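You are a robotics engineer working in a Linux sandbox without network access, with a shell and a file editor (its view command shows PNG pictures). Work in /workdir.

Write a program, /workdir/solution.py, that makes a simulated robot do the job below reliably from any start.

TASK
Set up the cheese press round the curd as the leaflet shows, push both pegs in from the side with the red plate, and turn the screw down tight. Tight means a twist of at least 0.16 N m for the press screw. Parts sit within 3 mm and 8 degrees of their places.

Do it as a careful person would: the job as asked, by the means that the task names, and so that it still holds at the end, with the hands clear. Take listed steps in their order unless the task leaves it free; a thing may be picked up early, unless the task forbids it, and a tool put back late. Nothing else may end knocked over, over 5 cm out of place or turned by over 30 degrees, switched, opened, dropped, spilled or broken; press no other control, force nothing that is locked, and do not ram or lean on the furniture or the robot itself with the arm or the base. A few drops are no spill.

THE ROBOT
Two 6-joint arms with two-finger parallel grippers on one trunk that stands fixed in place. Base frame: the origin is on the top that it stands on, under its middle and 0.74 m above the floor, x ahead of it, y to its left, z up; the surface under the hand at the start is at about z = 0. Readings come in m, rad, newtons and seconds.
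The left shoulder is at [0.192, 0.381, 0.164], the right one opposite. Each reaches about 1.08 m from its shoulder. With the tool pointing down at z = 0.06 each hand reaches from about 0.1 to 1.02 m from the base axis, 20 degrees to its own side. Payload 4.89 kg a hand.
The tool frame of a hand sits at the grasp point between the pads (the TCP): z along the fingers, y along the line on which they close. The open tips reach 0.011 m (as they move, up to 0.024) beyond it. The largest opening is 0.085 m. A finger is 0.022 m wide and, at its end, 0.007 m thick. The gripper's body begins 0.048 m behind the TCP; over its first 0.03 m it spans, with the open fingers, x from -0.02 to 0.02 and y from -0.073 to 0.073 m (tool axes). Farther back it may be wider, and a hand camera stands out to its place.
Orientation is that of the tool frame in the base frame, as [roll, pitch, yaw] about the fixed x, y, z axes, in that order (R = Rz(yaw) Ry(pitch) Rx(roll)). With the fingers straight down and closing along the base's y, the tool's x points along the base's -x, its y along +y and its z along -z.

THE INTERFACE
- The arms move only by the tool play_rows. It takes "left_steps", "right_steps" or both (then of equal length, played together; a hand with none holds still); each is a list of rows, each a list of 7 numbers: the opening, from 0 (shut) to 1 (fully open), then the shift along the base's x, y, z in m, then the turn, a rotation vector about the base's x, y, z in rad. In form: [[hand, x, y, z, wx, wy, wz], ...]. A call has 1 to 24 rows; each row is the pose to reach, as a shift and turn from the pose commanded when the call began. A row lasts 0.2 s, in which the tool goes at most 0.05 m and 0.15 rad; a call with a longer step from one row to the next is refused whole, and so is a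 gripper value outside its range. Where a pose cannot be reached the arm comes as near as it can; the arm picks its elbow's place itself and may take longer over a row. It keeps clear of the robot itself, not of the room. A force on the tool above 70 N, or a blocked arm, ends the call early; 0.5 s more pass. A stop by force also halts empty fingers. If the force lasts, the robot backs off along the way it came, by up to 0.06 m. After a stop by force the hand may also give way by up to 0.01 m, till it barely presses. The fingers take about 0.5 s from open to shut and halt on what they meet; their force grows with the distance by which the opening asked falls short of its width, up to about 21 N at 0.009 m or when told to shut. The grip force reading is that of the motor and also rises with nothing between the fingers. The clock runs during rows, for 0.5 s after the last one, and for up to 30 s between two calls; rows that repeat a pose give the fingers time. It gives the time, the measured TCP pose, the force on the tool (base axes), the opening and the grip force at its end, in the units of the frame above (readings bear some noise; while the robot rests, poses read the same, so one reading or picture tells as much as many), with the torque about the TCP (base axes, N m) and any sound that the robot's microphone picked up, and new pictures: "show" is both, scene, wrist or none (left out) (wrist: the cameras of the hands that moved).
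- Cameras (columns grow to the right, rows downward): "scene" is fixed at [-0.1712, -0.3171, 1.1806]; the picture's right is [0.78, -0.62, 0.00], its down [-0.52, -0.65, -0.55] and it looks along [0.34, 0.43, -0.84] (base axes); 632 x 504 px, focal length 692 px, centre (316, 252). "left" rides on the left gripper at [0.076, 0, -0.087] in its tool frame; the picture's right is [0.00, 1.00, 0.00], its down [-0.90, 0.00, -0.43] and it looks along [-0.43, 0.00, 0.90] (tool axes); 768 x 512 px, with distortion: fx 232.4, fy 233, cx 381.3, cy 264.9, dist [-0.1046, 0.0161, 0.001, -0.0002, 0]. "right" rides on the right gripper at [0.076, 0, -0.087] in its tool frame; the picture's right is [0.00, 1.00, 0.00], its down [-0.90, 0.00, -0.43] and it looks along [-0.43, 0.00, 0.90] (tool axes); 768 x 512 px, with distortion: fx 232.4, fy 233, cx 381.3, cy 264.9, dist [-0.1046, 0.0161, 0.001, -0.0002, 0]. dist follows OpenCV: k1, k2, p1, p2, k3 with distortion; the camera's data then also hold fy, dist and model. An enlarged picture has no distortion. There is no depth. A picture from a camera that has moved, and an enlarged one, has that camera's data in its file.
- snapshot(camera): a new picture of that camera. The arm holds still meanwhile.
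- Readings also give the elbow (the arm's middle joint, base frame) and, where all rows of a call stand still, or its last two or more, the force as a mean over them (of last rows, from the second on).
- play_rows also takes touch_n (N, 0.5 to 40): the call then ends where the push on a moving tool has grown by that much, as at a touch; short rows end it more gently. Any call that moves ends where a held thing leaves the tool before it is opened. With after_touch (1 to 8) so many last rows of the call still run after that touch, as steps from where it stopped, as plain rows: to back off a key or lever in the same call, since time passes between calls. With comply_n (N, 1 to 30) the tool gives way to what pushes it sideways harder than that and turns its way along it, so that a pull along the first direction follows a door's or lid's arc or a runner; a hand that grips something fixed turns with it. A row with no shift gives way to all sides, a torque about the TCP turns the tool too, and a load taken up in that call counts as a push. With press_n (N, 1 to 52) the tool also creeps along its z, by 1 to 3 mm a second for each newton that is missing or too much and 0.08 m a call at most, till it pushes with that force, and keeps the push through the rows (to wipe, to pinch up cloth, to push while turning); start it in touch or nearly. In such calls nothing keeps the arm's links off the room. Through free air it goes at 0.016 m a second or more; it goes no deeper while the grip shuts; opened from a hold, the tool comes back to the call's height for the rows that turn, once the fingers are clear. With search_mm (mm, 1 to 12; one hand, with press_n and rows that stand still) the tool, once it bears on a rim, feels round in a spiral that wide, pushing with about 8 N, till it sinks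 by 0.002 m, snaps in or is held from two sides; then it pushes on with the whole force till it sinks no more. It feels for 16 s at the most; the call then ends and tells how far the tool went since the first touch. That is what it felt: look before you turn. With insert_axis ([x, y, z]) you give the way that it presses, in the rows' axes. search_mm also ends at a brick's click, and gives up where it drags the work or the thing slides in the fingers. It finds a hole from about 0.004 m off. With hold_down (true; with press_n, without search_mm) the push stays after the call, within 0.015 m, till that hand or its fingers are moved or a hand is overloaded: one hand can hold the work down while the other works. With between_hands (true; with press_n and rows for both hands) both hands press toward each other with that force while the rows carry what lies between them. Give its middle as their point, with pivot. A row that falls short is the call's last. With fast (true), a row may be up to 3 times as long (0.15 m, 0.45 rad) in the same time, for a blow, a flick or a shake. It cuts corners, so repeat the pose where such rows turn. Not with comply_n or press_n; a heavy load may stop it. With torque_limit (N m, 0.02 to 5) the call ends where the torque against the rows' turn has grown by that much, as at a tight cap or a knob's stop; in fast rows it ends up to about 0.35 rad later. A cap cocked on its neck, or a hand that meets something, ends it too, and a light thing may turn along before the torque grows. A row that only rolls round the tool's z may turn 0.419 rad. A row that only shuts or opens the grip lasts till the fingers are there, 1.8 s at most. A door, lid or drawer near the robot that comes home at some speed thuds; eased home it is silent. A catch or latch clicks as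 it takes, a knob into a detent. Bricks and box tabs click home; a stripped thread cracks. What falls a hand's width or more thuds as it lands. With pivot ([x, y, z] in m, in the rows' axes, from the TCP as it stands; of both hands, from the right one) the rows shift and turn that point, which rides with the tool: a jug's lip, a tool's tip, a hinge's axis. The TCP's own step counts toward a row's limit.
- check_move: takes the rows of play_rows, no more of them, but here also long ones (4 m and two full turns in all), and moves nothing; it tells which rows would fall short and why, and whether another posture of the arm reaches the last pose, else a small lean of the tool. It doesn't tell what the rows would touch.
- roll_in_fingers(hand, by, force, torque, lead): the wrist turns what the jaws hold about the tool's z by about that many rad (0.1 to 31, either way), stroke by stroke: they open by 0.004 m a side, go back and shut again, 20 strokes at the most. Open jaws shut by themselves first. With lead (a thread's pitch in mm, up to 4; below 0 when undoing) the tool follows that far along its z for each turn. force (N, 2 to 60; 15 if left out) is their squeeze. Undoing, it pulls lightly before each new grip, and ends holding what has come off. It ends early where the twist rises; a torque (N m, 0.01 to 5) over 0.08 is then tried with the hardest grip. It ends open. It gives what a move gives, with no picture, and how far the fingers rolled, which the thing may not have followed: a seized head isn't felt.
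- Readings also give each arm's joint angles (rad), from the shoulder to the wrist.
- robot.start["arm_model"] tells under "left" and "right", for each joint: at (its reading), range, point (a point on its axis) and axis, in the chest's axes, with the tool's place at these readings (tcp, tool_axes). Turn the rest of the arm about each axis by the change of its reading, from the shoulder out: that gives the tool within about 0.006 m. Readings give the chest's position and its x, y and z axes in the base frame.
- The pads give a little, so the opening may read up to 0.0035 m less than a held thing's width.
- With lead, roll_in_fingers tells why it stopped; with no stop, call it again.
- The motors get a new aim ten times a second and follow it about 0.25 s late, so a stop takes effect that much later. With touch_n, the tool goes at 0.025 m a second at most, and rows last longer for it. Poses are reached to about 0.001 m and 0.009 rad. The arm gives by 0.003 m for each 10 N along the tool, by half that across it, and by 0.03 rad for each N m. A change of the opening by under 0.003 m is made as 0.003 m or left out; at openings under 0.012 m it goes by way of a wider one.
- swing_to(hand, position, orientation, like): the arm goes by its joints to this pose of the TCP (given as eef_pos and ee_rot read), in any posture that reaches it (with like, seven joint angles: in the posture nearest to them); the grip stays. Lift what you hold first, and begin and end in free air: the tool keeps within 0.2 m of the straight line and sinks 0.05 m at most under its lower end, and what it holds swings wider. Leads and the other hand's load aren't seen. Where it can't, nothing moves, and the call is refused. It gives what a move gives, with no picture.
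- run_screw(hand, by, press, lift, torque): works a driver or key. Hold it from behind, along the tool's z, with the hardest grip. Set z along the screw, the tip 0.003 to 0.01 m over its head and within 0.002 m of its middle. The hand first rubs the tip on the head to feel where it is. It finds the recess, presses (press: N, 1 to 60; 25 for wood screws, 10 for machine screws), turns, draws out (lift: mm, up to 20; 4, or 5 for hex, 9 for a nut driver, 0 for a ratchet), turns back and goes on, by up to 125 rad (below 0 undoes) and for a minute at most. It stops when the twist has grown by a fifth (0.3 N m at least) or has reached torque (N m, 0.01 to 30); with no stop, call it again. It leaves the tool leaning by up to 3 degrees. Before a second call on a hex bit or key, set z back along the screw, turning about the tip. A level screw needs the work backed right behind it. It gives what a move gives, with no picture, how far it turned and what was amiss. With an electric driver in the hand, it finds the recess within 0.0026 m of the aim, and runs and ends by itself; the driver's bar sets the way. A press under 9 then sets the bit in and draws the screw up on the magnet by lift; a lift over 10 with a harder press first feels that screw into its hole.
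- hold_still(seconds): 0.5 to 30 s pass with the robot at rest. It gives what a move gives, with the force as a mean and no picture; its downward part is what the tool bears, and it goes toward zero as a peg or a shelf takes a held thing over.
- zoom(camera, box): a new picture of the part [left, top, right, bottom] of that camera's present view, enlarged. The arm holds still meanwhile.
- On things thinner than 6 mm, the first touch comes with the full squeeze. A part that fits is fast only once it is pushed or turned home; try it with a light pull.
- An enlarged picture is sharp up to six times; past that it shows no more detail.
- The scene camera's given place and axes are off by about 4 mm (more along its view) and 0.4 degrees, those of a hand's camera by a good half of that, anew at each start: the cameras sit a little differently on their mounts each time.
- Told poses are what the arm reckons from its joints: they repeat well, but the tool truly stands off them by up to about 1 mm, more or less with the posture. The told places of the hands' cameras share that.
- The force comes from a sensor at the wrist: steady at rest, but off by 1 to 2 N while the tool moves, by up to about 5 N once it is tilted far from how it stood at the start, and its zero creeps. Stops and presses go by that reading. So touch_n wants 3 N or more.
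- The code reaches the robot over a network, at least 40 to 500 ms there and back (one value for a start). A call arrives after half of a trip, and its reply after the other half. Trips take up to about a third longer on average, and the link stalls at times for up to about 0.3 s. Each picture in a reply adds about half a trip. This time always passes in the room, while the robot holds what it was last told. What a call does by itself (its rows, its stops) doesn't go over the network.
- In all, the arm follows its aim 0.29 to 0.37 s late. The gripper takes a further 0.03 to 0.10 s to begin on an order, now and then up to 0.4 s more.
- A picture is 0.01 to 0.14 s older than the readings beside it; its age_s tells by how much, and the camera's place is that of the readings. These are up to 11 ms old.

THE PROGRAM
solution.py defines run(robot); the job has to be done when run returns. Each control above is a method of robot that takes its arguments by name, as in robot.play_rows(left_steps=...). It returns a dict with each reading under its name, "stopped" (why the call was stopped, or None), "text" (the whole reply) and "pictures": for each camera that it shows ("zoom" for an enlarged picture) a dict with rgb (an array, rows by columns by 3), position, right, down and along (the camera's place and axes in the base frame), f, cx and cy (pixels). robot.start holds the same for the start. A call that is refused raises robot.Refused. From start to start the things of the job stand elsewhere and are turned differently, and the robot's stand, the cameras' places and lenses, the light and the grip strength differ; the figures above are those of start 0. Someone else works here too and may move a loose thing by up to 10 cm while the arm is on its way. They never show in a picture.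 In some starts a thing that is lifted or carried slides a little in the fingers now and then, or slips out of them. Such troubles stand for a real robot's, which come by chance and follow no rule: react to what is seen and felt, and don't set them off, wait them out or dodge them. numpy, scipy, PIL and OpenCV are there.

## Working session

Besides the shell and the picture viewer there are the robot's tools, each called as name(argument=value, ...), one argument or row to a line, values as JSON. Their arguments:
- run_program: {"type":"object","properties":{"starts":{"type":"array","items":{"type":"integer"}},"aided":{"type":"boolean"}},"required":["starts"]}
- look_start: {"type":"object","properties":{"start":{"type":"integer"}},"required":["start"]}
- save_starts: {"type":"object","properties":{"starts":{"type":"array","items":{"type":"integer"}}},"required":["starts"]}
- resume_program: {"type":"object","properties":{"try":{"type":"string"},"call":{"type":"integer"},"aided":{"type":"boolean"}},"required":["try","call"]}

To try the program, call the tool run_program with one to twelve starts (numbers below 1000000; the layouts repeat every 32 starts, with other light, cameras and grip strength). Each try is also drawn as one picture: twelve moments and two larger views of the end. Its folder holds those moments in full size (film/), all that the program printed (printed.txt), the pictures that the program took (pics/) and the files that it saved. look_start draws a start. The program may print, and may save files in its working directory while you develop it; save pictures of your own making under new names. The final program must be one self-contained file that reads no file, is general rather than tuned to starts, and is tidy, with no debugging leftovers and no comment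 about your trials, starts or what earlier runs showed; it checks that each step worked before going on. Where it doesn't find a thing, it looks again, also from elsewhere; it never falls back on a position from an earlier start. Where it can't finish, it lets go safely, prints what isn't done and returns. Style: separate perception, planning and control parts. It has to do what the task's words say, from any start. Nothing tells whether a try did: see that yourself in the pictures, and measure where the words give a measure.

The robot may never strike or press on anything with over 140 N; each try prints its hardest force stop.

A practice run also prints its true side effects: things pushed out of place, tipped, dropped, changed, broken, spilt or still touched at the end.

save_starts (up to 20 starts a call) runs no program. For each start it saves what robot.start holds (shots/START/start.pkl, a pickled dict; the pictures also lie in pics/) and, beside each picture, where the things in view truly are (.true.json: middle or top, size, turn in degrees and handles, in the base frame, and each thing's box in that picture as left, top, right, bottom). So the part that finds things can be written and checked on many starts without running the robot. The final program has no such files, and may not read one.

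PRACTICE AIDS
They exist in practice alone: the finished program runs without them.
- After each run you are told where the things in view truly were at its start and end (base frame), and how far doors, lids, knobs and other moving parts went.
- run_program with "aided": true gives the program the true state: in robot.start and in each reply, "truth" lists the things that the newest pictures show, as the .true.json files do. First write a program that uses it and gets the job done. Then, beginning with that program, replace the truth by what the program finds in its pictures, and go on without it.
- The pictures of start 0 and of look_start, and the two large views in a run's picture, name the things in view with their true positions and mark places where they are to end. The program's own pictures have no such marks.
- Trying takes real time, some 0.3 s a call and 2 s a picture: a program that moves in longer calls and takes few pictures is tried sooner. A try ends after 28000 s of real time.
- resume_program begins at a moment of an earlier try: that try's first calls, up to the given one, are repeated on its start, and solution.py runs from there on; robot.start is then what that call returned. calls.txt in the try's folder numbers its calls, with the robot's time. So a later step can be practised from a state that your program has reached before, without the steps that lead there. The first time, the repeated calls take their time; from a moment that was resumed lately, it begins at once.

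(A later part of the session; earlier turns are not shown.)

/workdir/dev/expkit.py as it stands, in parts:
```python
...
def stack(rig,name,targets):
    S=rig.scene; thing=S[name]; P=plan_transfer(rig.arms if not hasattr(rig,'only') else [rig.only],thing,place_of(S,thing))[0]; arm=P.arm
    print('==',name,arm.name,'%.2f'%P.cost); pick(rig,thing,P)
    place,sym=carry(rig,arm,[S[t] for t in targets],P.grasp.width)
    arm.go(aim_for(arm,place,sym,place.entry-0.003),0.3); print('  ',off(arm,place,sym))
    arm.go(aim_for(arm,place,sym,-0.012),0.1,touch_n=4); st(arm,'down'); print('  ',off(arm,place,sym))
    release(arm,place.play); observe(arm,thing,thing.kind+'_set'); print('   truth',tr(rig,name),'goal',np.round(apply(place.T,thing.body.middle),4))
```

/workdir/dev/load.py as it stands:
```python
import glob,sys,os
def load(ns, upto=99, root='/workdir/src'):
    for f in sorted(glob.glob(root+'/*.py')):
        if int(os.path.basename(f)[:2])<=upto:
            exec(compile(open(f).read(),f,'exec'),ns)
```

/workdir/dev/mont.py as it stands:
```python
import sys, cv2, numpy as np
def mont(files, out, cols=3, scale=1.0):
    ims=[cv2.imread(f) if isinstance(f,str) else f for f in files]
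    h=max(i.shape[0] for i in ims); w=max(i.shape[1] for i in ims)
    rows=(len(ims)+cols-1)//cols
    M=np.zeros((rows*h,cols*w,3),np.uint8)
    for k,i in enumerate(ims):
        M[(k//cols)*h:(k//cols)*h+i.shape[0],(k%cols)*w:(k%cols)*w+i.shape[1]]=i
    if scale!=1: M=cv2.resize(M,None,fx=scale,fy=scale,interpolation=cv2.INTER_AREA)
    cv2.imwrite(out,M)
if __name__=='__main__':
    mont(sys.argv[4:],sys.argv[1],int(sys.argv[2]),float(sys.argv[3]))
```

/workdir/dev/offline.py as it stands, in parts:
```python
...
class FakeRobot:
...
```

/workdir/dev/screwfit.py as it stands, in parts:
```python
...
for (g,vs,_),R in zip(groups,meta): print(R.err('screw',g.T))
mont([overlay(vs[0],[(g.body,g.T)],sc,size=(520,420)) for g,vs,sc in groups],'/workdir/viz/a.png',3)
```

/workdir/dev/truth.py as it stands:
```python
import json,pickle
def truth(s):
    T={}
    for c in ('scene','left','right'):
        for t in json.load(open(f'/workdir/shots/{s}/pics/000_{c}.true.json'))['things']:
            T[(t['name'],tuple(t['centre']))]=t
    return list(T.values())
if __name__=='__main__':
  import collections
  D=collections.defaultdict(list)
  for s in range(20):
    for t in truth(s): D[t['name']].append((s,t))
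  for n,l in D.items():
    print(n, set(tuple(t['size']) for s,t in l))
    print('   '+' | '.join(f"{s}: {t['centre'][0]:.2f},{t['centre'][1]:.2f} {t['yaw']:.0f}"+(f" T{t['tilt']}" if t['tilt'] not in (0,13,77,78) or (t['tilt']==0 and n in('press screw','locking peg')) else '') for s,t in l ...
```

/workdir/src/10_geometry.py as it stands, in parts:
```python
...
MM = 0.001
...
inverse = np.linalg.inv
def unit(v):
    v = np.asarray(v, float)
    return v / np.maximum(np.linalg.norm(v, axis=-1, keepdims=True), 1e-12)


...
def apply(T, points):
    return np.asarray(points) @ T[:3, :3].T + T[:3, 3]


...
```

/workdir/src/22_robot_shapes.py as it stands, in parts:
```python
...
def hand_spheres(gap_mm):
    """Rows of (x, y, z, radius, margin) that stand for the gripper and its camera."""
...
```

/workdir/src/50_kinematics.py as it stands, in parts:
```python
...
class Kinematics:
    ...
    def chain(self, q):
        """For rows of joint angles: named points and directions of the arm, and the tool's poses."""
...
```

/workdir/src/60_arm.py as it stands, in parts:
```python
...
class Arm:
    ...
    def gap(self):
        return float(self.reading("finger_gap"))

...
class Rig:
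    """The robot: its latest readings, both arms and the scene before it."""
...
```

```bash
cd /workdir && cat src/40_scene.py src/10_geometry.py dev/spy.py dev/replay.py dev/sum.sh
```

```text
# ======================================================================================
# Perception: what is known of the table
# ======================================================================================

OPEN_PADS = Body([Block((-0.011, 0.04255, -0.027), (0.011, 0.04915, 0.0104), place=turn(Z, a)) for a in (0, np.pi)],
                 spacing=1.5 * MM)


class Thing:
    """A thing of a known kind. T is its pose, or None while it is in a hand or its whereabouts are unknown.

    A part that sits in the press is `fitted`; `side` then tells the two posts and the two pegs apart."""

    def __init__(self, kind):
        self.kind, self.body = kind, BODIES[kind]
        self.T, self.held, self.fitted, self.side = None, False, False, 0

    @property
    def middle(self):
        return apply(self.T, self.body.middle)

    @property
    def corners(self):
        return corners_of(self.body, self.T)


class Scene:
    """The kit's parts, the other known things, and a map of whatever else stands on the table."""

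    LOW, HIGH, CELL = np.array([-0.1, -0.95, 0.0]), np.array([0.7, 0.9, 0.4]), 0.005
    WALL = 0.715

    def __init__(self, bases):
        self.parts = [Thing(kind) for kind in KIT]
        self.bystanders = [Thing(kind) for kind in BYSTANDERS]
        self.base = self.parts[0]
        self.stand = stand_capsules(bases)
        self.left_edge = 0.45
        self.heights = self.clutter = None

    def known(self, ignore=()):
        return [thing for thing in self.parts + self.bystanders if thing.T is not None and thing not in ignore]

    def scenery(self, ignore=()):
        return [(thing.body, thing.T) for thing in self.known(ignore)]

    def of_kind(self, *kinds):
        return [thing for thing in self.parts + self.bystanders if thing.kind in kinds]

    def missing(self):
        return [part for part in self.parts if part.T is None and not part.held]

    def loose(self):
        return [part for part in self.parts[1:] if part.T is not None and not part.fitted]

    def fitted(self, kind, side=0):
        return next((part for part in self.parts if part.fitted and part.kind == kind and part.side == side), None)

    def press(self):
        return [self.base] + [part for part in self.parts if part.fitted]

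    def move_press(self, T):
        """Puts the base at a new pose, together with all that sits on it."""
        change = T @ inverse(self.base.T)
        for part in self.press():
            part.T = change @ part.T

    def distance(self, points, within, ignore=()):
        """How far points are from things, the wall and the doorway beside the table; a lower bound beyond `within`."""
        flat = points.reshape(-1, 3)
        within = np.broadcast_to(within, points.shape[:-1]).ravel()
        free = np.minimum(self.WALL - flat[:, 0], np.maximum(flat[:, 0] - 0.03, self.left_edge + 0.12 - flat[:, 1]))
        low = np.flatnonzero(flat[:, 2] < 0.29 + within)
        if self.clutter is not None:
            cells = (flat[low] - self.LOW) / self.CELL
            free[low] = np.minimum(free[low], ndimage.map_coordinates(self.clutter, cells.T, order=1, mode="nearest"))
        for thing in self.known(ignore):
            offset = flat[low] - thing.middle
            near = low[np.einsum("ij,ij->i", offset, offset) < (thing.body.radius + within[low]) ** 2]
            if len(near):
                free[near] = np.minimum(free[near], thing.body.depth(apply(inverse(thing.T), flat[near]), within[near]))
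        return free.reshape(points.shape[:-1])

    # ---- finding things anew

    def find(self, things, views, least, low=LOW, high=HIGH, propped=False):
        """Looks in the views for those of the things whose whereabouts are unknown."""
        things = [thing for thing in things if thing.T is None and not thing.held]
        kinds = [thing.kind for thing in things]
        for sighting in find_things(views, kinds, self.known(), low[:2], high[:2], least, propped) if things else ():
            next(thing for thing in things if thing.kind == sighting.kind and thing.T is None).T = sighting.T

    def take_stock(self, views):
        """Finds all things in views of the whole table: first the plainest, which serve to align the cameras."""
        for thing in self.known():
            thing.T = None
        self.find(self.of_kind("base", "hoop", "dish", "drainer", "holder", "saucer"), views, 0.58)
        landmarks = {thing: resting_guess(thing.kind, thing.T) for thing in self.known()}
        if len(landmarks) > 2:
            fit_edges(list(landmarks.values()), views, (), (5 * MM, 2.5 * MM, 1.5 * MM), list({view.camera for view in views}))
        for thing, guess in landmarks.items():
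            thing.T = guess.T
        self.find(self.of_kind("leaflet", "beam", "base"), views, 0.55)
        for least in (0.65, 0.52):
            self.find(self.parts + self.bystanders, views, least)
        self.map_rest(views)

    def map_rest(self, views):
        """Maps the table's left edge and all that is not among the known things."""
        self.left_edge, heights = map_table(views, self.known(), self.LOW[:2], self.HIGH[:2], self.CELL)
        self.set_clutter(heights)

    def set_clutter(self, heights):
        """Takes heights over the table's cells as obstacles, except where known things stand."""
        covered = np.zeros(heights.shape, np.uint8)
        for thing in self.known():
            cells = np.round((apply(thing.T, skin_of(thing.kind)[0]) - self.LOW) / self.CELL).astype(np.int32)
            cv2.fillConvexPoly(covered, cv2.convexHull(cells[:, [1, 0]].copy()), 1)
        self.heights = np.where(ndimage.binary_dilation(covered, iterations=3), 0, heights)
        solid = np.arange(0, self.HIGH[2], self.CELL) < self.heights[..., None]
        self.clutter = ((ndimage.distance_transform_edt(~solid) - 0.5) * self.CELL).astype(np.float32) if solid.any() else None

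    # ---- keeping known things up to date

    def refit(self, thing, views, spread=0.01, give=1.0, load=(), least=DOUBTFUL):
        """Fits a thing from its last pose, keeps the result if it is believable, and gives its score."""
        give *= 6 if leans(thing.kind, thing.T) and not thing.fitted else 1
        scenery, moves = self.scenery([thing]) + list(load), []
        if thing.kind == "screw":
            moves = [tipped(degrees, Z) for degrees in (15, 30, 45)]
        elif thing.kind == "peg" and thing.fitted:
            moves = [shift(k * 0.005 * Z) for k in range(-4, 5) if k]
        sighting = unless_bettered(track(thing.kind, thing.T, views, scenery, spread, give),
                                   [settle(thing.kind, thing.T @ move, views, scenery, spread, give) for move in moves])
        score = max(sighting.score, sighting.support - 0.3)
        if score > least:
            if thing is self.base:
                self.move_press(sighting.T)
            thing.T = sighting.T
        return score

    def relocate(self, thing, views):
        """Looks for a loose thing at and near its last pose; tells whether it was found."""
        scenery, middle = self.scenery([thing]), thing.middle[:2]
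        best = best_of([polish(settle(thing.kind, thing.T, views, scenery), views, scenery)]
                       + find_things(views, [thing.kind], self.known([thing]), middle - 0.25, middle + 0.25, DOUBTFUL))
        if best.score > DOUBTFUL:
            thing.T = best.T
        return best.score > DOUBTFUL

    def relocate_press(self, views, load=()):
        """Looks for the base, with all that sits on it, at and near its last pose; tells whether it was found."""
        last, others = self.base.T, self.known(self.press())
        riders = [(part.body, inverse(last) @ part.T) for part in self.press()[1:]]
        layers = Layers(views, [unexplained(view, others) for view in views], last[:2, 3] - 0.3, last[:2, 3] + 0.3)

        def fit(T, *spreads):
            for spread in spreads:
                scenery = self.scenery(self.press()) + list(load) + [(body, T @ rider) for body, rider in riders]
                sighting = track("base", T, views, scenery, spread)
                T = sighting.T
            return sighting

        starts = [T if T[:3, 0] @ last[:3, 0] > 0 else T @ turn(Z, np.pi)
                  for _, T, *_ in candidates(layers, "base", rests_of("base")[0], 4)]
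        best = unless_bettered(fit(last, 0.003), [fit(T, 0.01, 0.003) for T in [last] + starts])
        if best.score > DOUBTFUL:
            self.move_press(best.T)
        return best.score > DOUBTFUL

    def calibrate(self, camera, carrier, views):
        """Fits a camera's mount to views of the base and of the open pads; tells whether the result is sound."""
        before = camera.correction
        base = resting_guess("base", self.base.T)
        pads = Guess(OPEN_PADS, np.eye(4), [0.4 * MM, 0.1 * MM, 0.5 * MM, 0.002, 0.002, 0.002], np.eye(4), carrier)
        fit_edges([base, pads], views, self.scenery([self.base]), (6 * MM, 3 * MM, 1.5 * MM, MM, 0.6 * MM), [camera])
        if base.support < SURE:
            camera.correction = before
            return False
        self.move_press(base.T)
        return True

    def review(self, views, low=LOW, high=HIGH):
        """Brings up to date what fresh views show of a region: things may have been moved, knocked or dropped."""
        def showing(thing):
            near = nearest_views(views, thing.kind, thing.T, self.scenery([thing]), 4)
            return near if len(near) > 1 and np.all((thing.middle > low) & (thing.middle < high)) else []

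        def colours_agree(thing, least):
            return colour_match(thing.kind, thing.T, showing(thing), self.scenery([thing])) > least

        if self.base.T is not None and showing(self.base) and self.refit(self.base, showing(self.base), 0.003, least=SURE) < SURE:
            self.relocate_press(views)
        for part in self.press()[:0:-1]:
            covered = part.kind in ("drainer", "curd", "follower") and part is not self.press()[-1]
            if covered or not showing(part):
                continue
            if part.kind in ("beam", "peg", "screw"):
                self.refit(part, showing(part), 0.002, 3 if part.kind == "screw" else 0.5)
            if not colours_agree(part, 0.25) and track(part.kind, part.T, showing(part), self.scenery([part]), MM).support < 0.45:
                part.T, part.fitted = None, False
        doubted = {}
        for thing in self.known(self.press()):
            if showing(thing) and self.refit(thing, showing(thing)) < 0.6:
                doubted[thing] = thing.T if colours_agree(thing, 0.5) else None
                thing.T = None
        for least, propped in ((0.65, False), (0.6, True), (0.52, False)):
            self.find(self.missing() + [thing for thing in doubted if thing in self.bystanders], views, least, low, high, propped)
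        for thing, T in doubted.items():
            if thing.T is None and T is not None and all(overlap(Sighting(thing.kind, T), o) < 0.1 for o in self.known()):
                thing.T = T
        if self.heights is not None:
            self.set_clutter(self.heights)
# ======================================================================================
# Geometry: poses are 4 x 4 matrices, lengths are metres
# ======================================================================================

MM = 0.001
X, Y, Z = np.eye(3)
inverse = np.linalg.inv


def unit(v):
    v = np.asarray(v, float)
    return v / np.maximum(np.linalg.norm(v, axis=-1, keepdims=True), 1e-12)


def pose(rotation=None, position=(0.0, 0.0, 0.0)):
    T = np.eye(4)
    if rotation is not None:
        T[:3, :3] = rotation
    T[:3, 3] = position
    return T


def shift(*v):
    return pose(position=v[0] if len(v) == 1 else v)


def turn(axis, angle=1.0):
    return pose(cv2.Rodrigues(np.asarray(axis, float) * angle)[0])


def turn_about(point, rotvec):
    return shift(point) @ turn(rotvec) @ shift(-np.asarray(point))


def frame(origin, z, x):
    """The pose with this origin and z axis whose x axis lies as near to x as it can."""
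    z = unit(z)
    y = np.cross(z, x)
    y = unit(y if np.linalg.norm(y) > 1e-6 else np.cross(z, np.roll(z, 1) + 0.1 * X))
    return pose(np.column_stack([np.cross(y, z), y, z]), origin)


def apply(T, points):
    return np.asarray(points) @ T[:3, :3].T + T[:3, 3]


def rotvec_between(A, B):
    """The turn, in base axes, that takes the orientation of A to that of B."""
    return Rotation.from_matrix(B[:3, :3] @ A[:3, :3].T).as_rotvec()


def angle_between(a, b):
    return float(np.arctan2(np.linalg.norm(np.cross(a, b)), np.dot(a, b)))


def swing(a, b):
    """The shortest turn that takes direction a to direction b, as a rotation vector."""
    return unit(np.cross(a, b)) * angle_between(a, b)


def distance(A, B):
    return float(np.linalg.norm(A[:3, 3] - B[:3, 3]))


def close_to(A, B, length, angle):
    return distance(A, B) < length and np.linalg.norm(rotvec_between(A, B)) < angle


def blend(A, B, t):
    T = turn(rotvec_between(A, B), t) @ A
    T[:3, 3] = A[:3, 3] + t * (B[:3, 3] - A[:3, 3])
    return T


def line(A, B, step=0.01, angle_step=0.05):
    """Poses along the straight way from A (left out) to B."""
    n = max(1, int(np.ceil(max(distance(A, B) / step, np.linalg.norm(rotvec_between(A, B)) / angle_step))))
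    return [blend(A, B, k / n) for k in range(1, n + 1)]


def wrap(angle):
    return (angle + np.pi) % (2 * np.pi) - np.pi
# ---- development logging (never part of the final program)
import pickle, sys, time, traceback
exec(open('/workdir/dev/devkit.py').read())
SPY = dict(n=0, truth=[], rig=None, looks=[], quiet=0)
RESUME = globals().get('RESUME')
def log(*a, **k):
    rig = SPY['rig']
    with open('log.txt', 'a') as f: print(f"[{SPY['n']} {rig.state['clock'] if rig else 0:.0f}s c{time.process_time():.0f}]", *a, file=f, **k)
class Counted:
    def __init__(self, robot): self.__dict__.update(robot=robot, Refused=robot.Refused, start=robot.start)
    def __getattr__(self, name):
        f = getattr(self.robot, name)
        def g(**kw):
            SPY['n'] += 1; r = f(**kw)
            if r.get('truth'): SPY['truth'] = r['truth']
            if r.get('stopped') and 'as much as' not in r['stopped']: log('  STOP', name, r['stopped'][:150])
            for k in r:
                if 'sound' in k or 'heard' in k: log('  SOUND', r[k])
            return r
        return g
def snap(rig):
    S = rig.scene; things = S.parts + S.bystanders
    return dict(state={k: v for k, v in rig.state.items() if k not in ('pictures', 'truth')}, edge=S.left_edge,
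                things=[(t.T, t.held, t.fitted, t.side) for t in things],
                arms=[dict(corr=a.camera.correction, aim=a.aim, opening=a.opening, table=np.median(np.vstack(a.camera.samples), 0),
                           load=a.load and (things.index(a.load.thing), a.load.T)) for a in rig.arms])
def restore(rig, ck):
    S = rig.scene; things = S.parts + S.bystanders; S.left_edge = ck['edge']
    for t, v in zip(things, ck['things']): t.T, t.held, t.fitted, t.side = v
    for a, c in zip(rig.arms, ck['arms']):
        a.camera.correction = c['corr']; a.aim = c['aim']; a.opening = c['opening']; a.camera.samples = [np.tile(c['table'], (50000, 1))]
        a.load = c['load'] and Load(things[c['load'][0]], c['load'][1])
    if ck.get('heights') is not None: S.set_clutter(ck['heights'])
def err(kind, T):
    c = [np.array(t['centre']) - apply(T, BODIES[kind].middle) for t in SPY['truth'] if ALL.get(t['name']) == kind]
    return 'e' + str(np.round(-min(c, key=np.linalg.norm) * 1000, 1)) if c else ''
def hook(owner, name, before=None, after=None):
    f = owner[name] if isinstance(owner, dict) else getattr(owner, name)
    def g(*a, **k):
        x = before(*a, **k) if before else None
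        r = f(*a, **k)
        if after: after(r, x, *a, **k)
        return r
    owner.__setitem__(name, g) if isinstance(owner, dict) else setattr(owner, name, g)
G = globals(); mm = lambda v: np.round(np.asarray(v) * 1000, 1)
def _look(v, x, arm, *a, **k):
    if a and a[0] is not None and not SPY['quiet'] and v.shows(v.project(a[0])).mean() < 0.95: log(f'    look covers {v.shows(v.project(a[0])).mean():.2f} f{v.lens[0,0]:.0f}')
    SPY['looks'].append(dict(n=SPY['n'], arm=arm.name, lens=v.lens, truth=SPY['truth'], **snap(arm.rig)))
    with open('looks.pkl', 'ab') as f: pickle.dump(SPY['looks'][-1], f)
hook(Arm, 'look', after=_look)
def _refit(r, T0, S, t, views, *a, **k):
    if not SPY['quiet'] or r < 0.7: log(f'    refit {t.kind} {r:.2f} v{len(views)} d{mm(t.middle - apply(T0, t.body.middle))} r{mm(np.linalg.norm(rotvec_between(T0, t.T))):.0f}', err(t.kind, t.T))
hook(Scene, 'refit', lambda S, t, *a, **k: t.T, _refit)
def _held(r, x, kind, T, tool, *a):
    m = BODIES[kind].middle; log(f'    held {kind} {r.score:.2f} d{mm((apply(r.T, m) - apply(T, m)) @ tool[:3, :3])} r{np.round(rotvec_between(T, r.T) @ tool[:3, :3] * 1000)}', err(kind, r.T))
hook(G, 'fit_held', after=_held)
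def _found(r, x, *a, **k):
    if r or not SPY['quiet']: log('    found', *[f'{s.kind} {s.score:.2f} {np.round(apply(s.T, BODIES[s.kind].middle)[:2], 2)}' for s in r], sep=' | ')
hook(G, 'find_things', after=_found)
def quiet(d): SPY['quiet'] += d
for name in ('explore', 'look_again'): hook(G, name, lambda *a: quiet(1), lambda *a: quiet(-1))
for name in ('look_again', 'search_table', 'set_aside', 'push_home', 'tighten'):
    hook(G, name, lambda *a, name=name: log('--', name, np.round(a[1], 3) if name == 'look_again' else ''))
for name in ('relocate', 'relocate_press'): hook(Scene, name, after=lambda r, x, *a, name=name, **k: log('   ', name, r))
hook(Scene, 'calibrate', after=lambda r, x, S, cam, name, views: log('  calibrate', name, r, len(views), mm(cam.correction[:3, 3]), mm(rotvec_between(np.eye(4), cam.correction))))
hook(G, 'plan_step', after=lambda P, x, rig, kind, failed: log('==', kind, P and f'{P.thing.kind} {P.arm.name} cost {P.cost:.2f} g{P.grasp.cost:.2f} w{P.grasp.width*1000:.0f}/{P.grasp.gap*1000:.0f} tilt {np.degrees(np.arccos(-P.tool[2,2].clip(-1,1))):.0f} side {P.place.side} at {np.round(P.thing.middle,3)} park {P.parking[0]:.1f}'))
def _go(r, x, arm, T, *a, **k):
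    if 'touch_n' in k and (r or k['touch_n'] < 10): log(f"    go touch {k['touch_n']} -> {r} off{mm(arm.tool[:3, 3] - T[:3, 3])} F{arm.reading('force')} gap {arm.gap*1000:.1f}")
hook(Arm, 'go', after=_go)
hook(Arm, 'grip', after=lambda r, x, arm, o: o in (0, CURD_GAP) and log(f"    grip gap {arm.gap*1000:.1f} f{arm.reading('grasp_force')}"))
hook(Arm, 'play', after=lambda r, x, arm, poses, **k: (r == 'it fell short of its way' and log('  SHORT', mm(arm.tool[:3, 3] - poses[-1][:3, 3]), np.round(arm.joints, 2)),
     'torque_limit' in k and (r or abs(arm.reading('moment')[2]) > 0.07) and log(f"    wind q{arm.joints[5]:.2f} m{arm.reading('moment')[2]:.2f} gap {arm.gap*1000:.1f}")))
hook(G, 'push_in', after=lambda r, x, arm, place, *a: log('  pushed', arm.load.thing.kind, mm(misfit(arm.load.thing.kind, arm.tool @ arm.load.T, place))))
def _seat(S, part): return [mm(misfit(part.kind, part.T, p)) for p in open_places(S, part.kind)]
hook(G, 'seat', _seat, lambda r, x, S, part: min(abs(m[0]) + m[1] for m in x) < 30 and log('  seat', part.kind, r, min(x, key=lambda m: m[1])))
hook(G, 'check_peg', after=lambda r, x, arm, peg: log('  peg gap', mm(peg_gap(arm.rig.scene, peg))))
hook(G, 'check_screw', after=lambda r, x, arm, s: log('  screw gap', mm(screw_gap(arm.rig.scene)), err('screw', s.T)))
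hook(Job, 'note', lambda job, t: (SPY.update(quiet=0), log('TROUBLE', t)))
def _ck(job):
    if not any(a.load for a in job.rig.arms):
        pickle.dump(dict(snap(job.rig), heights=job.scene.heights, doubtful=job.doubtful, tight=job.tight), open(f"ck{SPY['n']:04d}.pkl", 'wb'))
hook(Job, 'recover', _ck)
_run, _explore, _Job = run, explore, Job
def run(robot):
    r = Counted(robot)
    if RESUME:
        ck = pickle.load(open(f'/workdir/runs/{RESUME[0]}/ck{RESUME[1]:04d}.pkl', 'rb')); SPY['n'] = RESUME[1]
        r.start = {**ck['state'], **robot.start, 'pictures': pickle.load(open('/workdir/shots/0/start.pkl', 'rb'))['pictures']}
    def job_of(rig):
        SPY['rig'] = rig; job = _Job(rig)
        if RESUME: restore(rig, ck); job.doubtful, job.tight = ck['doubtful'], ck['tight']; G['explore'] = lambda rig: None
        return job
    G['Job'] = job_of
    _run(r); log('END')
# load a spied run: R=Run('024_start7'); R.at(n) -> (rig, view) for the look made at call n
exec(open('/workdir/dev/offline.py').read())
import glob, json
class Run:
    def __init__(self,name):
        self.dir='/workdir/runs/'+name; self.looks=[]
        with open(self.dir+'/looks.pkl','rb') as f:
            while True:
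                try: self.looks.append(pickle.load(f))
                except EOFError: break
        pics=sorted(glob.glob(self.dir+'/pics/*_zoom.png'),key=lambda p:int(os.path.basename(p).split('_')[0]))[2*(int(name[:3])<29):]
        for l,p in zip(self.looks,pics): l['pic']=p
        self.by={l['n']:l for l in self.looks}
        self.rig=Rig(FakeRobot(0)); self.cks=sorted(glob.glob(self.dir+'/ck*.pkl'))
    def restore(self,ck):
        rig=self.rig; S=rig.scene; things=S.parts+S.bystanders; S.left_edge=ck['edge']; rig.state.update(ck['state'])
        for t,v in zip(things,ck['things']): t.T,t.held,t.fitted,t.side=v
        for a,c in zip(rig.arms,ck['arms']):
            a.camera.correction=c['corr']; a.aim=c['aim']; a.opening=c['opening']; a.camera.samples=[np.tile(c['table'],(5,1))]
            a.load=c['load'] and Load(things[c['load'][0]],c['load'][1])
        if ck.get('heights') is not None: S.set_clutter(ck['heights'])
        return rig
    def ck(self,n): return self.restore(pickle.load(open(f'{self.dir}/ck{n:04d}.pkl','rb')))
    def view(self,n):
        l=self.by[n]; self.restore(l); self.arm=arm=next(a for a in self.rig.arms if a.name==l['arm']); K=l['lens']
        self.truth=l['truth']
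        v=arm.view(dict(rgb=cv2.imread(l['pic'])[...,::-1],f=K[0,0],cx=K[0,2]+0.5,cy=K[1,2]+0.5)); v.tints; return v
    def views(self,*ns): return [self.view(n) for n in ns]
    def between(self,a,b): return [n for n in self.by if a<=n<=b]
    def err(self,kind,T):
        c=[np.array(t['centre'])-apply(T,BODIES[kind].middle) for t in self.truth if ALL.get(t['name'])==kind]
        return np.round(-min(c,key=np.linalg.norm)*1000,1) if c else None
mm=lambda v: np.round(np.asarray(v)*1000,1)
#!/bin/bash
# summary of a batch: dev/sum.sh 029
for d in /workdir/runs/$1_start*; do
  echo "## $(basename $d): $(tail -1 $d/log.txt | cut -c1-40) :: $(tail -1 $d/printed.txt | cut -c1-90)"
  grep -a "TROUBLE\|STOP\|SHORT\|SOUND\|search_table\|set_aside\|side None\|Traceback" $d/log.txt | grep -av "torque\|twist" | cut -c1-${2:-130}
done
```

```bash
cd /workdir && cat dev/probes.py dev/offline.py; ls dev /tmp/*.py; python - <<'E'
import pickle, collections
P=pickle.load(open('runs/031_start0/probes.pkl','rb'))
print(len(P)); print(collections.Counter((p[0],p[3]) for p in P)); print(P[0]); print(P[5])
E
```

```text
exec(open('/workdir/dev/offline.py').read())
import re
P=pickle.load(open('/workdir/runs/030_start0/probes.pkl','rb')); rig=Rig(FakeRobot(0)); arms={a.name:a for a in rig.arms}
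data=[]
for name,qs,text,oq in P:
    m=re.search(r'\(row (\d+): ([^;]*); short by ([\d.]+) m and ([\d.]+)',text)
    if m: n=int(m[1])-1; data.append((name,qs[:n],qs[n],m[2],oq,float(m[3]),float(m[4])))
    else: data.append((name,qs,None,'ok',oq,0,0))
print(Counter((d[0],d[3]) for d in data))
names=['shoulder','upper','elbow','fore','wr1','wr2','wr3']
def seg_pts(c,n=15): return c[0]+np.linspace(0,1,n)[:,None]*(c[1]-c[0])
def table(name,q,oq):
    a=arms[name]; own=a.capsules(q); oth=a.other.capsules(oq); S=rig.scene.stand
    def d(c1,c2): return (c2.depth(c1.start+np.linspace(0,1,21)[:,None]*c1.span).min()-c1.thickness)
    nm=names+['body','links','pads','cam']; sn=['foot','bar','pole','Lcol','Ltop','Rcol','Rtop']
    body={(nm[i],sn[j]):d(own[i],S[j]) for i in range(3,11) for j in range(7)}
    self_={(nm[i],nm[j]):d(own[i],own[j]) for i in range(4,11) for j in range(0,2)}
    other={(nm[i],nm[j]):d(own[i],oth[j]) for i in range(11) for j in range(11)}
    return body,self_,other
if __name__=='__main__':
  for reason in set(d[3] for d in data):
    if 'joint' in reason or reason=='ok': continue
    print('##',reason); by=collections.defaultdict(list)
    for name,good,bad,why,oq,sm,sr in data:
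        if why==reason and len(good):
            t=table(name,good[-1],oq); u=table(name,bad,oq); i={'b':0,'o':2}.get(reason.split()[-2][0] if 'other' in reason else 'b' if 'body' in reason else 's',1)
            g=t[i] if i else {**t[0],**t[1]}; b=u[i] if i else {**u[0],**u[1]}
            k=min(b,key=b.get); by[(name,)+k].append((round(g[k]*1000),round(b[k]*1000)))
    for k,v in sorted(by.items()): v=np.array(v); print(k,len(v),'last good',np.percentile(v[:,0],[0,50,100]),'first bad',np.percentile(v[:,1],[0,50,100]))
import sys,pickle,collections,time,types,os; sys.path.insert(0,'/workdir/dev')
from load import load; load(globals())
exec(open('/workdir/dev/devkit.py').read())
from mont import mont
from truth import truth as truth_of
class FakeRobot:
    class Refused(Exception): pass
    def __init__(self,s): self.start=pickle.load(open(f'/workdir/shots/{s}/start.pkl','rb'))
    def zoom(self,camera,box): return dict(pictures=dict(zoom=dict(rgb=self.start['pictures'][camera]['rgb'],f=194.6,cx=381.15,cy=265.4)))
def rig_of(s):
    rig=Rig(FakeRobot(s)); S=rig.scene
    if os.path.exists(f'/workdir/viz/found{s}.pkl'):
        for kind,T,sc in pickle.load(open(f'/workdir/viz/found{s}.pkl','rb'))[0]:
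            next(t for t in S.parts+S.bystanders if t.kind==kind and t.T is None).T=T
    fill_from_truth(S,truth_of(s)); return rig
/tmp/a.py
/tmp/d.py
/tmp/e.py
/tmp/r.py
/tmp/x.py

dev:
__pycache__
build.py
cam18.pkl
cams2.pkl
cols.pkl
devkit.py
dims.py
draw.py
ed.py
exp1.py
exp2.py
exp3.py
exp4.py
exp5.py
exp6.py
exp7.py
exphead.py
expkit.py
kin_test.py
load.py
m15.py
m7.py
measure.py
mock.py
mont.py
offline.py
plan_test.py
probes.py
qlib.py
replay.py
rz.py
screwfit.py
spy.py
sum.sh
surv.py
t.py
t2.py
t3.py
t4.py
truth.py
why.py
1416
Counter({('own', "the arm would meet the robot's body"): 602, ('other', 'the arm would meet the other arm'): 500, ('own', 'ok'): 258, ('other', "the arm would meet the robot's body"): 40, ('other', 'ok'): 16})
('own', 'right', array([-0.13936054, -1.07545755,  2.2739838 ,  1.19852626,  1.57079633,
       -1.01611016]), 'ok', array([-1.   , -0.148,  1.721,  1.574,  1.573,  0.002]), 0.0851)
('own', 'right', array([ 0.05231095, -1.04650588,  2.60456941,  1.55806353,  1.57079633,
        2.53759723]), "the arm would meet the robot's body", array([-1.   , -0.148,  1.721,  1.574,  1.573,  0.002]), 0.0851, 0.004, 0.0)
```

```bash
cd /workdir && cat > dev/clear_fit.py <<'E'
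exec(open('/workdir/dev/offline.py').read())
P=pickle.load(open('/workdir/runs/031_start0/probes.pkl','rb')); rig=Rig(FakeRobot(0)); arms={a.name:a for a in rig.arms}
R=arms['right']; L=arms['left']
def segdist(a0,a1,b0,b1):
    # vectorised segment-segment distance by alternating projections
    u=a1-a0; v=b1-b0; w=a0-b0
    a=(u*u).sum(-1)+1e-12; b=(u*v).sum(-1); c=(v*v).sum(-1)+1e-12; d=(u*w).sum(-1); e=(v*w).sum(-1)
    s=np.clip((b*e-c*d)/np.maximum(a*c-b*b,1e-12),0,1); t=np.clip((b*s+e)/c,0,1); s=np.clip((b*t-d)/a,0,1)
    return np.linalg.norm(w+s[...,None]*u-t[...,None]*v,axis=-1)
def men(k,q):
    c=k.chain(q); side,link,el,wr,kn=(c[n] for n in ('side','link','elbow','wrist','knuckle')); tz=c['tool'][:,:3,2]; B=k.base+0*side
    up=unit(el-B); fo=unit(wr-el)
    return dict(col=(B-0.1*Z,B+0.02*Z,0.06),sh=(B+0.038*side,B+0.158*side,0.06),up=(B+0.138*side,B+0.138*side+0.4*up,0.05),
      el=(el+0.027*side,el+0.147*side,0.055),fo=(el+0.007*side+0.01*fo,el+0.007*side+0.39*fo,0.038),w1=(wr-0.013*side,wr+0.127*side,0.04),
      w2=(kn-0.11*link,kn+0.01*link,0.04),w3=(kn-0.02*tz,kn+0.06*tz,0.04)),c['tool']
if __name__=='__main__':
  for tag in ('own','other'):
    S=[p for p in P if p[0]==tag and p[3]!='ok' and (tag=='own')==('body' in p[3])]
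    q=np.array([p[2] for p in S]); oq=np.array([p[4] for p in S]); gap=np.array([p[5] for p in S])
    A,T=men(R.kinematics,q); B=men(L.kinematics,oq)[0] if tag=='other' else {k:A[k] for k in ('col','sh','up')}
    D={}
    for i in (('fo','w1','w2','w3') if tag=='own' else A):
        for j in B:
            if i=='fo' and j=='up' and tag=='own': continue
            D[i,j]=segdist(*A[i][:2],*B[j][:2])-A[i][2]-B[j][2]
    for j in B:
        d={k:[] for k in ('pad','link','body','cam')}
        for n in range(len(S)):
            h=hand_spheres(round(gap[n]*1000)); c=apply(T[n],h[:,:3]); x=segdist(c,c,B[j][0][n],B[j][1][n])-h[:,3]-B[j][2]
            d['pad'].append(x[h[:,4]<2*MM].min()); d['link'].append(x[h[:,4]==3*MM].min()); d['body'].append(x[-6:-3].min()); d['cam'].append(x[-3:].min())
        for k in d: D[k,j]=np.array(d[k])
    keys=list(D); M=np.array([D[k] for k in keys]); w=M.argmin(0)
    print(tag)
    for i,k in enumerate(keys):
        if (w==i).sum(): print(k,(w==i).sum(),np.round(np.percentile(M[i,w==i]*1000,[0,10,50,90,100])),' all-min',np.round(np.percentile(M[i]*1000,[0,1,3])))
E
python dev/clear_fit.py
```

```text
own
('w1', 'col') 128 [35. 36. 37. 39. 40.]  all-min [35. 36. 36.]
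('w2', 'sh') 4 [40. 40. 40. 41. 41.]  all-min [34. 36. 37.]
('w2', 'up') 93 [33. 34. 37. 40. 41.]  all-min [33. 34. 35.]
('pad', 'col') 18 [ 8. 16. 25. 42. 43.]  all-min [ 8. 21. 28.]
('link', 'col') 5 [19. 20. 21. 35. 44.]  all-min [19. 24. 31.]
('cam', 'col') 5 [12. 13. 14. 18. 20.]  all-min [12. 18. 33.]
('pad', 'sh') 93 [ 8. 14. 22. 26. 31.]  all-min [ 8. 13. 16.]
('link', 'sh') 131 [ 9. 16. 26. 30. 36.]  all-min [ 9. 12. 17.]
('body', 'sh') 7 [12. 17. 24. 28. 28.]  all-min [12. 26. 36.]
('cam', 'sh') 110 [-8.  5. 15. 29. 41.]  all-min [-8. -0.  7.]
('pad', 'up') 8 [-6. -4. 20. 25. 26.]  all-min [-6. 24. 32.]
other
('w2', 'sh') 28 [  0.  14.  21.  30. 128.]  all-min [ 0. 15. 20.]
('w2', 'up') 62 [-4. -1. 13. 53. 57.]  all-min [-4. -1.  0.]
('w2', 'w3') 46 [  5.  19.  59. 118. 147.]  all-min [ 5. 19. 29.]
('w3', 'col') 2 [ 57.  66. 102. 137. 146.]  all-min [27. 56. 70.]
('w3', 'sh') 19 [  3.   8.  17.  23. 132.]  all-min [ 2.  9. 17.]
('w3', 'up') 46 [-3.  0.  7. 41. 62.]  all-min [-3. -0.  3.]
('w3', 'el') 3 [51. 52. 54. 55. 55.]  all-min [42. 54. 60.]
('w3', 'w3') 47 [ 14.  23.  91. 144. 167.]  all-min [14. 23. 45.]
('link', 'col') 3 [20. 20. 23. 67. 79.]  all-min [19. 35. 49.]
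('body', 'col') 4 [ 20.  21.  63. 126. 136.]  all-min [20. 31. 60.]
('cam', 'col') 4 [ 11.  12.  37. 118. 143.]  all-min [11. 42. 77.]
('pad', 'sh') 14 [  2.   8.  17.  30. 119.]  all-min [ 2. 11. 20.]
('link', 'sh') 73 [ 2.  4. 12. 31. 96.]  all-min [2. 4. 8.]
('body', 'sh') 46 [ -6.   4.  15.  28. 150.]  all-min [-6.  4.  9.]
('cam', 'sh') 48 [-16.  -9.   3.  21.  89.]  all-min [-16.  -9.  -1.]
('pad', 'up') 7 [-3. -1. 18. 29. 29.]  all-min [-3. 18. 32.]
('link', 'up') 14 [-1.  1. 26. 39. 46.]  all-min [-1. 12. 27.]
('body', 'up') 10 [-8.  2. 15. 24. 29.]  all-min [-8. 15. 25.]
('cam', 'up') 24 [-17. -12.  -1.  37.  49.]  all-min [-17.  -8.  10.]
```

```bash
cd /workdir && cat > /tmp/a.py <<'E'
__name__='x'
exec(open('/workdir/dev/clear_fit.py').read())
from scipy.optimize import least_squares
S=[p for p in P if p[0]=='own' and p[3]!='ok']
q=np.array([p[2] for p in S]); gap=np.array([p[5] for p in S]); short=np.array([p[6:8] for p in S])
print(np.percentile(short,[0,50,90,100],axis=0), Counter(np.round(gap,2)))
A,T=men(R.kinematics,q)
links=np.min([segdist(*A[i][:2],*A[j][:2])-A[i][2]-A[j][2] for i in ('w1','w2','w3') for j in ('col','sh','up')],0)
sel=links>0.043
print(sel.sum())
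# nearest point of the shoulder/col axis, expressed in the tool frame: the boundary surface of the hand inflated
import matplotlib; matplotlib.use('Agg'); import matplotlib.pyplot as plt
pts=[]
for n in np.flatnonzero(sel):
    h=hand_spheres(round(gap[n]*1000)); c=apply(T[n],h[:,:3]); best=None
    for j in ('col','sh','up'):
        a,b=A[j][0][n],A[j][1][n]; x=segdist(c,c,a,b)-h[:,3]-A[j][2]; i=x.argmin()
        if best is None or x[i]<best[0]:
            t=np.clip((c[i]-a)@(b-a)/((b-a)@(b-a)),0,1); p=a+t*(b-a); s=p+unit(c[i]-p)*A[j][2]; best=(x[i],apply(inverse(T[n]),s),j,t)
    pts.append((*best[1],gap[n],{'col':0,'sh':1,'up':2}[best[2]],best[3],best[0]))
pts=np.array(pts); f,ax=plt.subplots(2,3,figsize=(16,10))
for r,g in enumerate((pts[:,3]>0.05,pts[:,3]<0.05)):
    h=hand_spheres(85 if r==0 else 20)
    for a,(i,j) in zip(ax[r],((0,1),(0,2),(1,2))):
        for s in h: a.add_patch(plt.Circle((s[i],s[j]),s[3],color='0.85'))
        a.scatter(pts[g,i],pts[g,j],c=pts[g,4]+pts[g,5]*0.9,s=14,cmap='jet',vmin=0,vmax=3,zorder=5); a.set_aspect('equal'); a.set_xlim(-.15,.15); a.set_ylim(-.17,.13)
plt.tight_layout(); plt.savefig('viz/a.png',dpi=70)
E
python /tmp/a.py
```

```text
[[0.003 0.   ]
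 [0.004 0.   ]
 [0.006 0.   ]
 [0.006 0.   ]] Counter({np.float64(0.09): 478, np.float64(0.02): 124})
338Traceback (most recent call last):
  File "/tmp/a.py", line 12, in <module>
    import matplotlib; matplotlib.use('Agg'); import matplotlib.pyplot as plt
    ^^^^^^^^^^^^^^^^^
ModuleNotFoundError: No module named 'matplotlib'
```

View /workdir/viz/a.png

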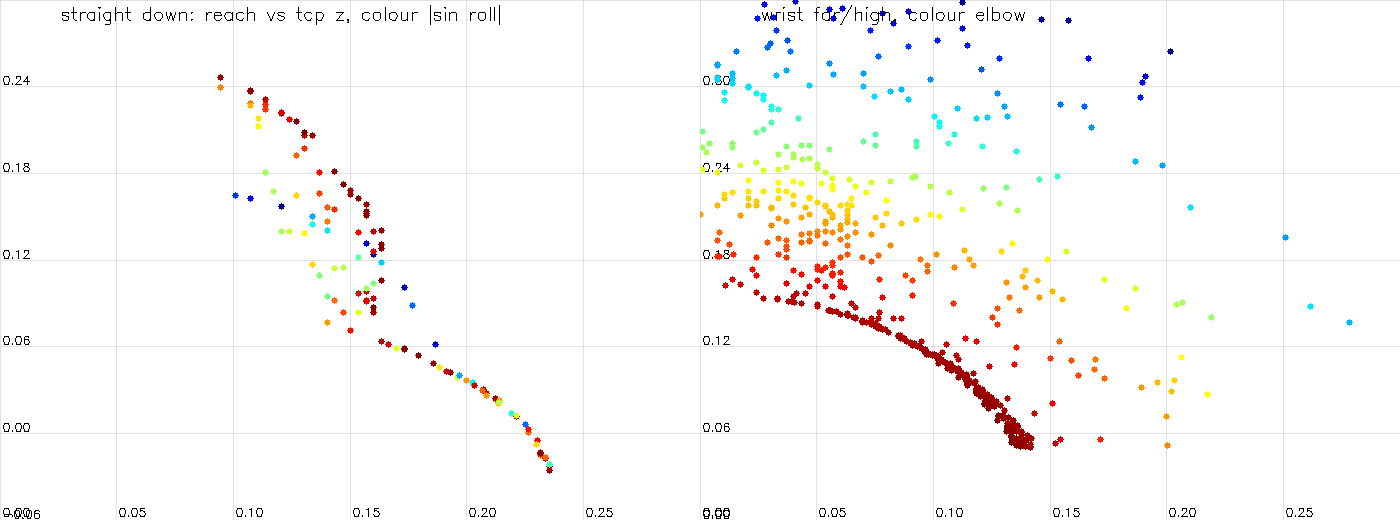

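```bash
cd /workdir && cat > /tmp/a.py <<'E'
__name__='x'
exec(open('/workdir/dev/clear_fit.py').read())
from scipy.optimize import least_squares
S=[p for p in P if p[0]=='own' and p[3]!='ok']; OK=[p for p in P if p[0]=='own' and p[3]=='ok']
q=np.array([p[2] for p in S+OK]); gap=np.array([p[5] for p in S+OK]); bad=np.arange(len(q))<len(S)
c=R.kinematics.chain(q); A,T=men(R.kinematics,q); B=R.kinematics.base+0*c['side']; side=c['side']; up=unit(c['elbow']-B)
wr,kn,link,tz=c['wrist'],c['knuckle'],c['link'],T[:,:3,2]
W=lambda *v:(T[:,:3,:3]@np.array(v)+T[:,:3,3]) if np.ndim(v[1])==0 else None
def tool(x,y,z): 
    v=np.stack(np.broadcast_arrays(x,y,z,gap)[:3],-1); return np.einsum('nij,nj->ni',T[:,:3,:3],v)+T[:,:3,3]
p0=dict(ctop=0.02,cr=0.06,s0=0.038,s1=0.158,sr=0.06,uo=0.138,ur=0.05,u0=0.0,
  w1r=0.076,w1a=-0.013,w1b=0.127,w2r=0.076,w2a=-0.11,w3r=0.076,
  bz0=-0.14,bz1=-0.07,br=0.065, ky=0.05,kys=0.04,kz=-0.07,kr=0.05, fy=0.048,fys=0.015,fz0=-0.04,fz1=0.0,fz1s=0.012,fr=0.035,
  cx=0.08,cy=0.01,cz=-0.1,camr=0.04)
names=list(p0)
def model(v,detail=False):
    p=types.SimpleNamespace(**dict(zip(names,v))); o=gap>0.05
    obs=dict(col=(B-0.1*Z,B+p.ctop*Z,p.cr),sh=(B+p.s0*side,B+p.s1*side,p.sr),up=(B+p.uo*side+p.u0*up,B+p.uo*side+0.4*up,p.ur))
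    ky=np.where(o,p.ky,p.kys); fy=np.where(o,p.fy,p.fys); fz=np.where(o,p.fz1,p.fz1s)
    mov=dict(w1=(wr+p.w1a*side,wr+p.w1b*side,p.w1r),w2=(kn+p.w2a*link,kn+0.01*link,p.w2r),w3=(kn-0.02*tz,kn+0.06*tz,p.w3r),
      body=(tool(0,0,p.bz0),tool(0,0,p.bz1),p.br),kn=(tool(0,-ky,p.kz),tool(0,ky,p.kz),p.kr),
      f1=(tool(0,fy,p.fz0),tool(0,fy,fz),p.fr),f2=(tool(0,-fy,p.fz0),tool(0,-fy,fz),p.fr),cam=(tool(p.cx,-p.cy,p.cz),tool(p.cx,p.cy,p.cz),p.camr))
    D={(i,j):segdist(*m[:2],*b[:2])-m[2]-b[2] for i,m in mov.items() for j,b in obs.items()}
    M=np.array(list(D.values()))
    return (list(D),M) if detail else M.min(0)
v0=np.array(list(p0.values()))
def res(v): d=model(v); return np.concatenate([np.where(bad,d,np.minimum(d,0))*1000,(v-v0)*60])
r=least_squares(res,v0,loss='soft_l1',f_scale=2)
print({k:round(x*1000) for k,x in zip(names,r.x)})
keys,M=model(r.x,True); w=M.argmin(0); d=M.min(0)*1000
for i,k in enumerate(keys):
    s=(w==i)&bad
    if s.sum(): print(k,s.sum(),np.round(np.percentile(d[s],[0,10,50,90,100]),1))
print('ok violating',np.sort(d[~bad])[:8])
E
python /tmp/a.py
```

```text
{'ctop': 16, 'cr': 67, 's0': 39, 's1': 142, 'sr': 64, 'uo': 156, 'ur': 51, 'u0': 1, 'w1r': 74, 'w1a': -13, 'w1b': 127, 'w2r': 91, 'w2a': -92, 'w3r': 76, 'bz0': -140, 'bz1': -98, 'br': 77, 'ky': 61, 'kys': 46, 'kz': -55, 'kr': 40, 'fy': 45, 'fys': 13, 'fz0': -40, 'fz1': -4, 'fz1s': 9, 'fr': 36, 'cx': 82, 'cy': 1, 'cz': -99, 'camr': 36}
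('w1', 'col') 179 [-2.6 -1.4 -0.   1.3  3.7]
('w2', 'sh') 74 [-5.  -2.2 -0.1  2.8  3.5]
('body', 'sh') 12 [-3.9 -2.8 -0.   2.9  3.9]
('kn', 'col') 7 [-7.6 -6.  -3.1 12.6 14.4]
('kn', 'sh') 124 [-17.2  -7.9   0.3   4.4  13.6]
('kn', 'up') 1 [-0.1 -0.1 -0.1 -0.1 -0.1]
('f1', 'col') 11 [-16.8  -7.3  -0.8  13.1  13.8]
('f1', 'sh') 45 [-10.4  -6.5   0.4   3.7   5.5]
('f1', 'up') 2 [1.1 1.3 2.1 2.9 3.1]
('f2', 'col') 11 [-13.3  -7.7   2.3  16.3  19.5]
('f2', 'sh') 57 [-12.5  -6.7  -0.1   3.6   5.7]
('f2', 'up') 6 [-18.7 -18.3   0.2   3.7   4.5]
('cam', 'col') 3 [-1.6 -1.4 -0.5 -0.1  0. ]
('cam', 'sh') 69 [-18.4  -6.7   0.4   4.    5.9]
('cam', 'up') 1 [-2.1 -2.1 -2.1 -2.1 -2.1]
ok violating [-11.18109971  -6.70598119  -4.77844734  -4.39213951  -3.11744782
  -1.47788261  -0.16045583  -0.12251126]
```

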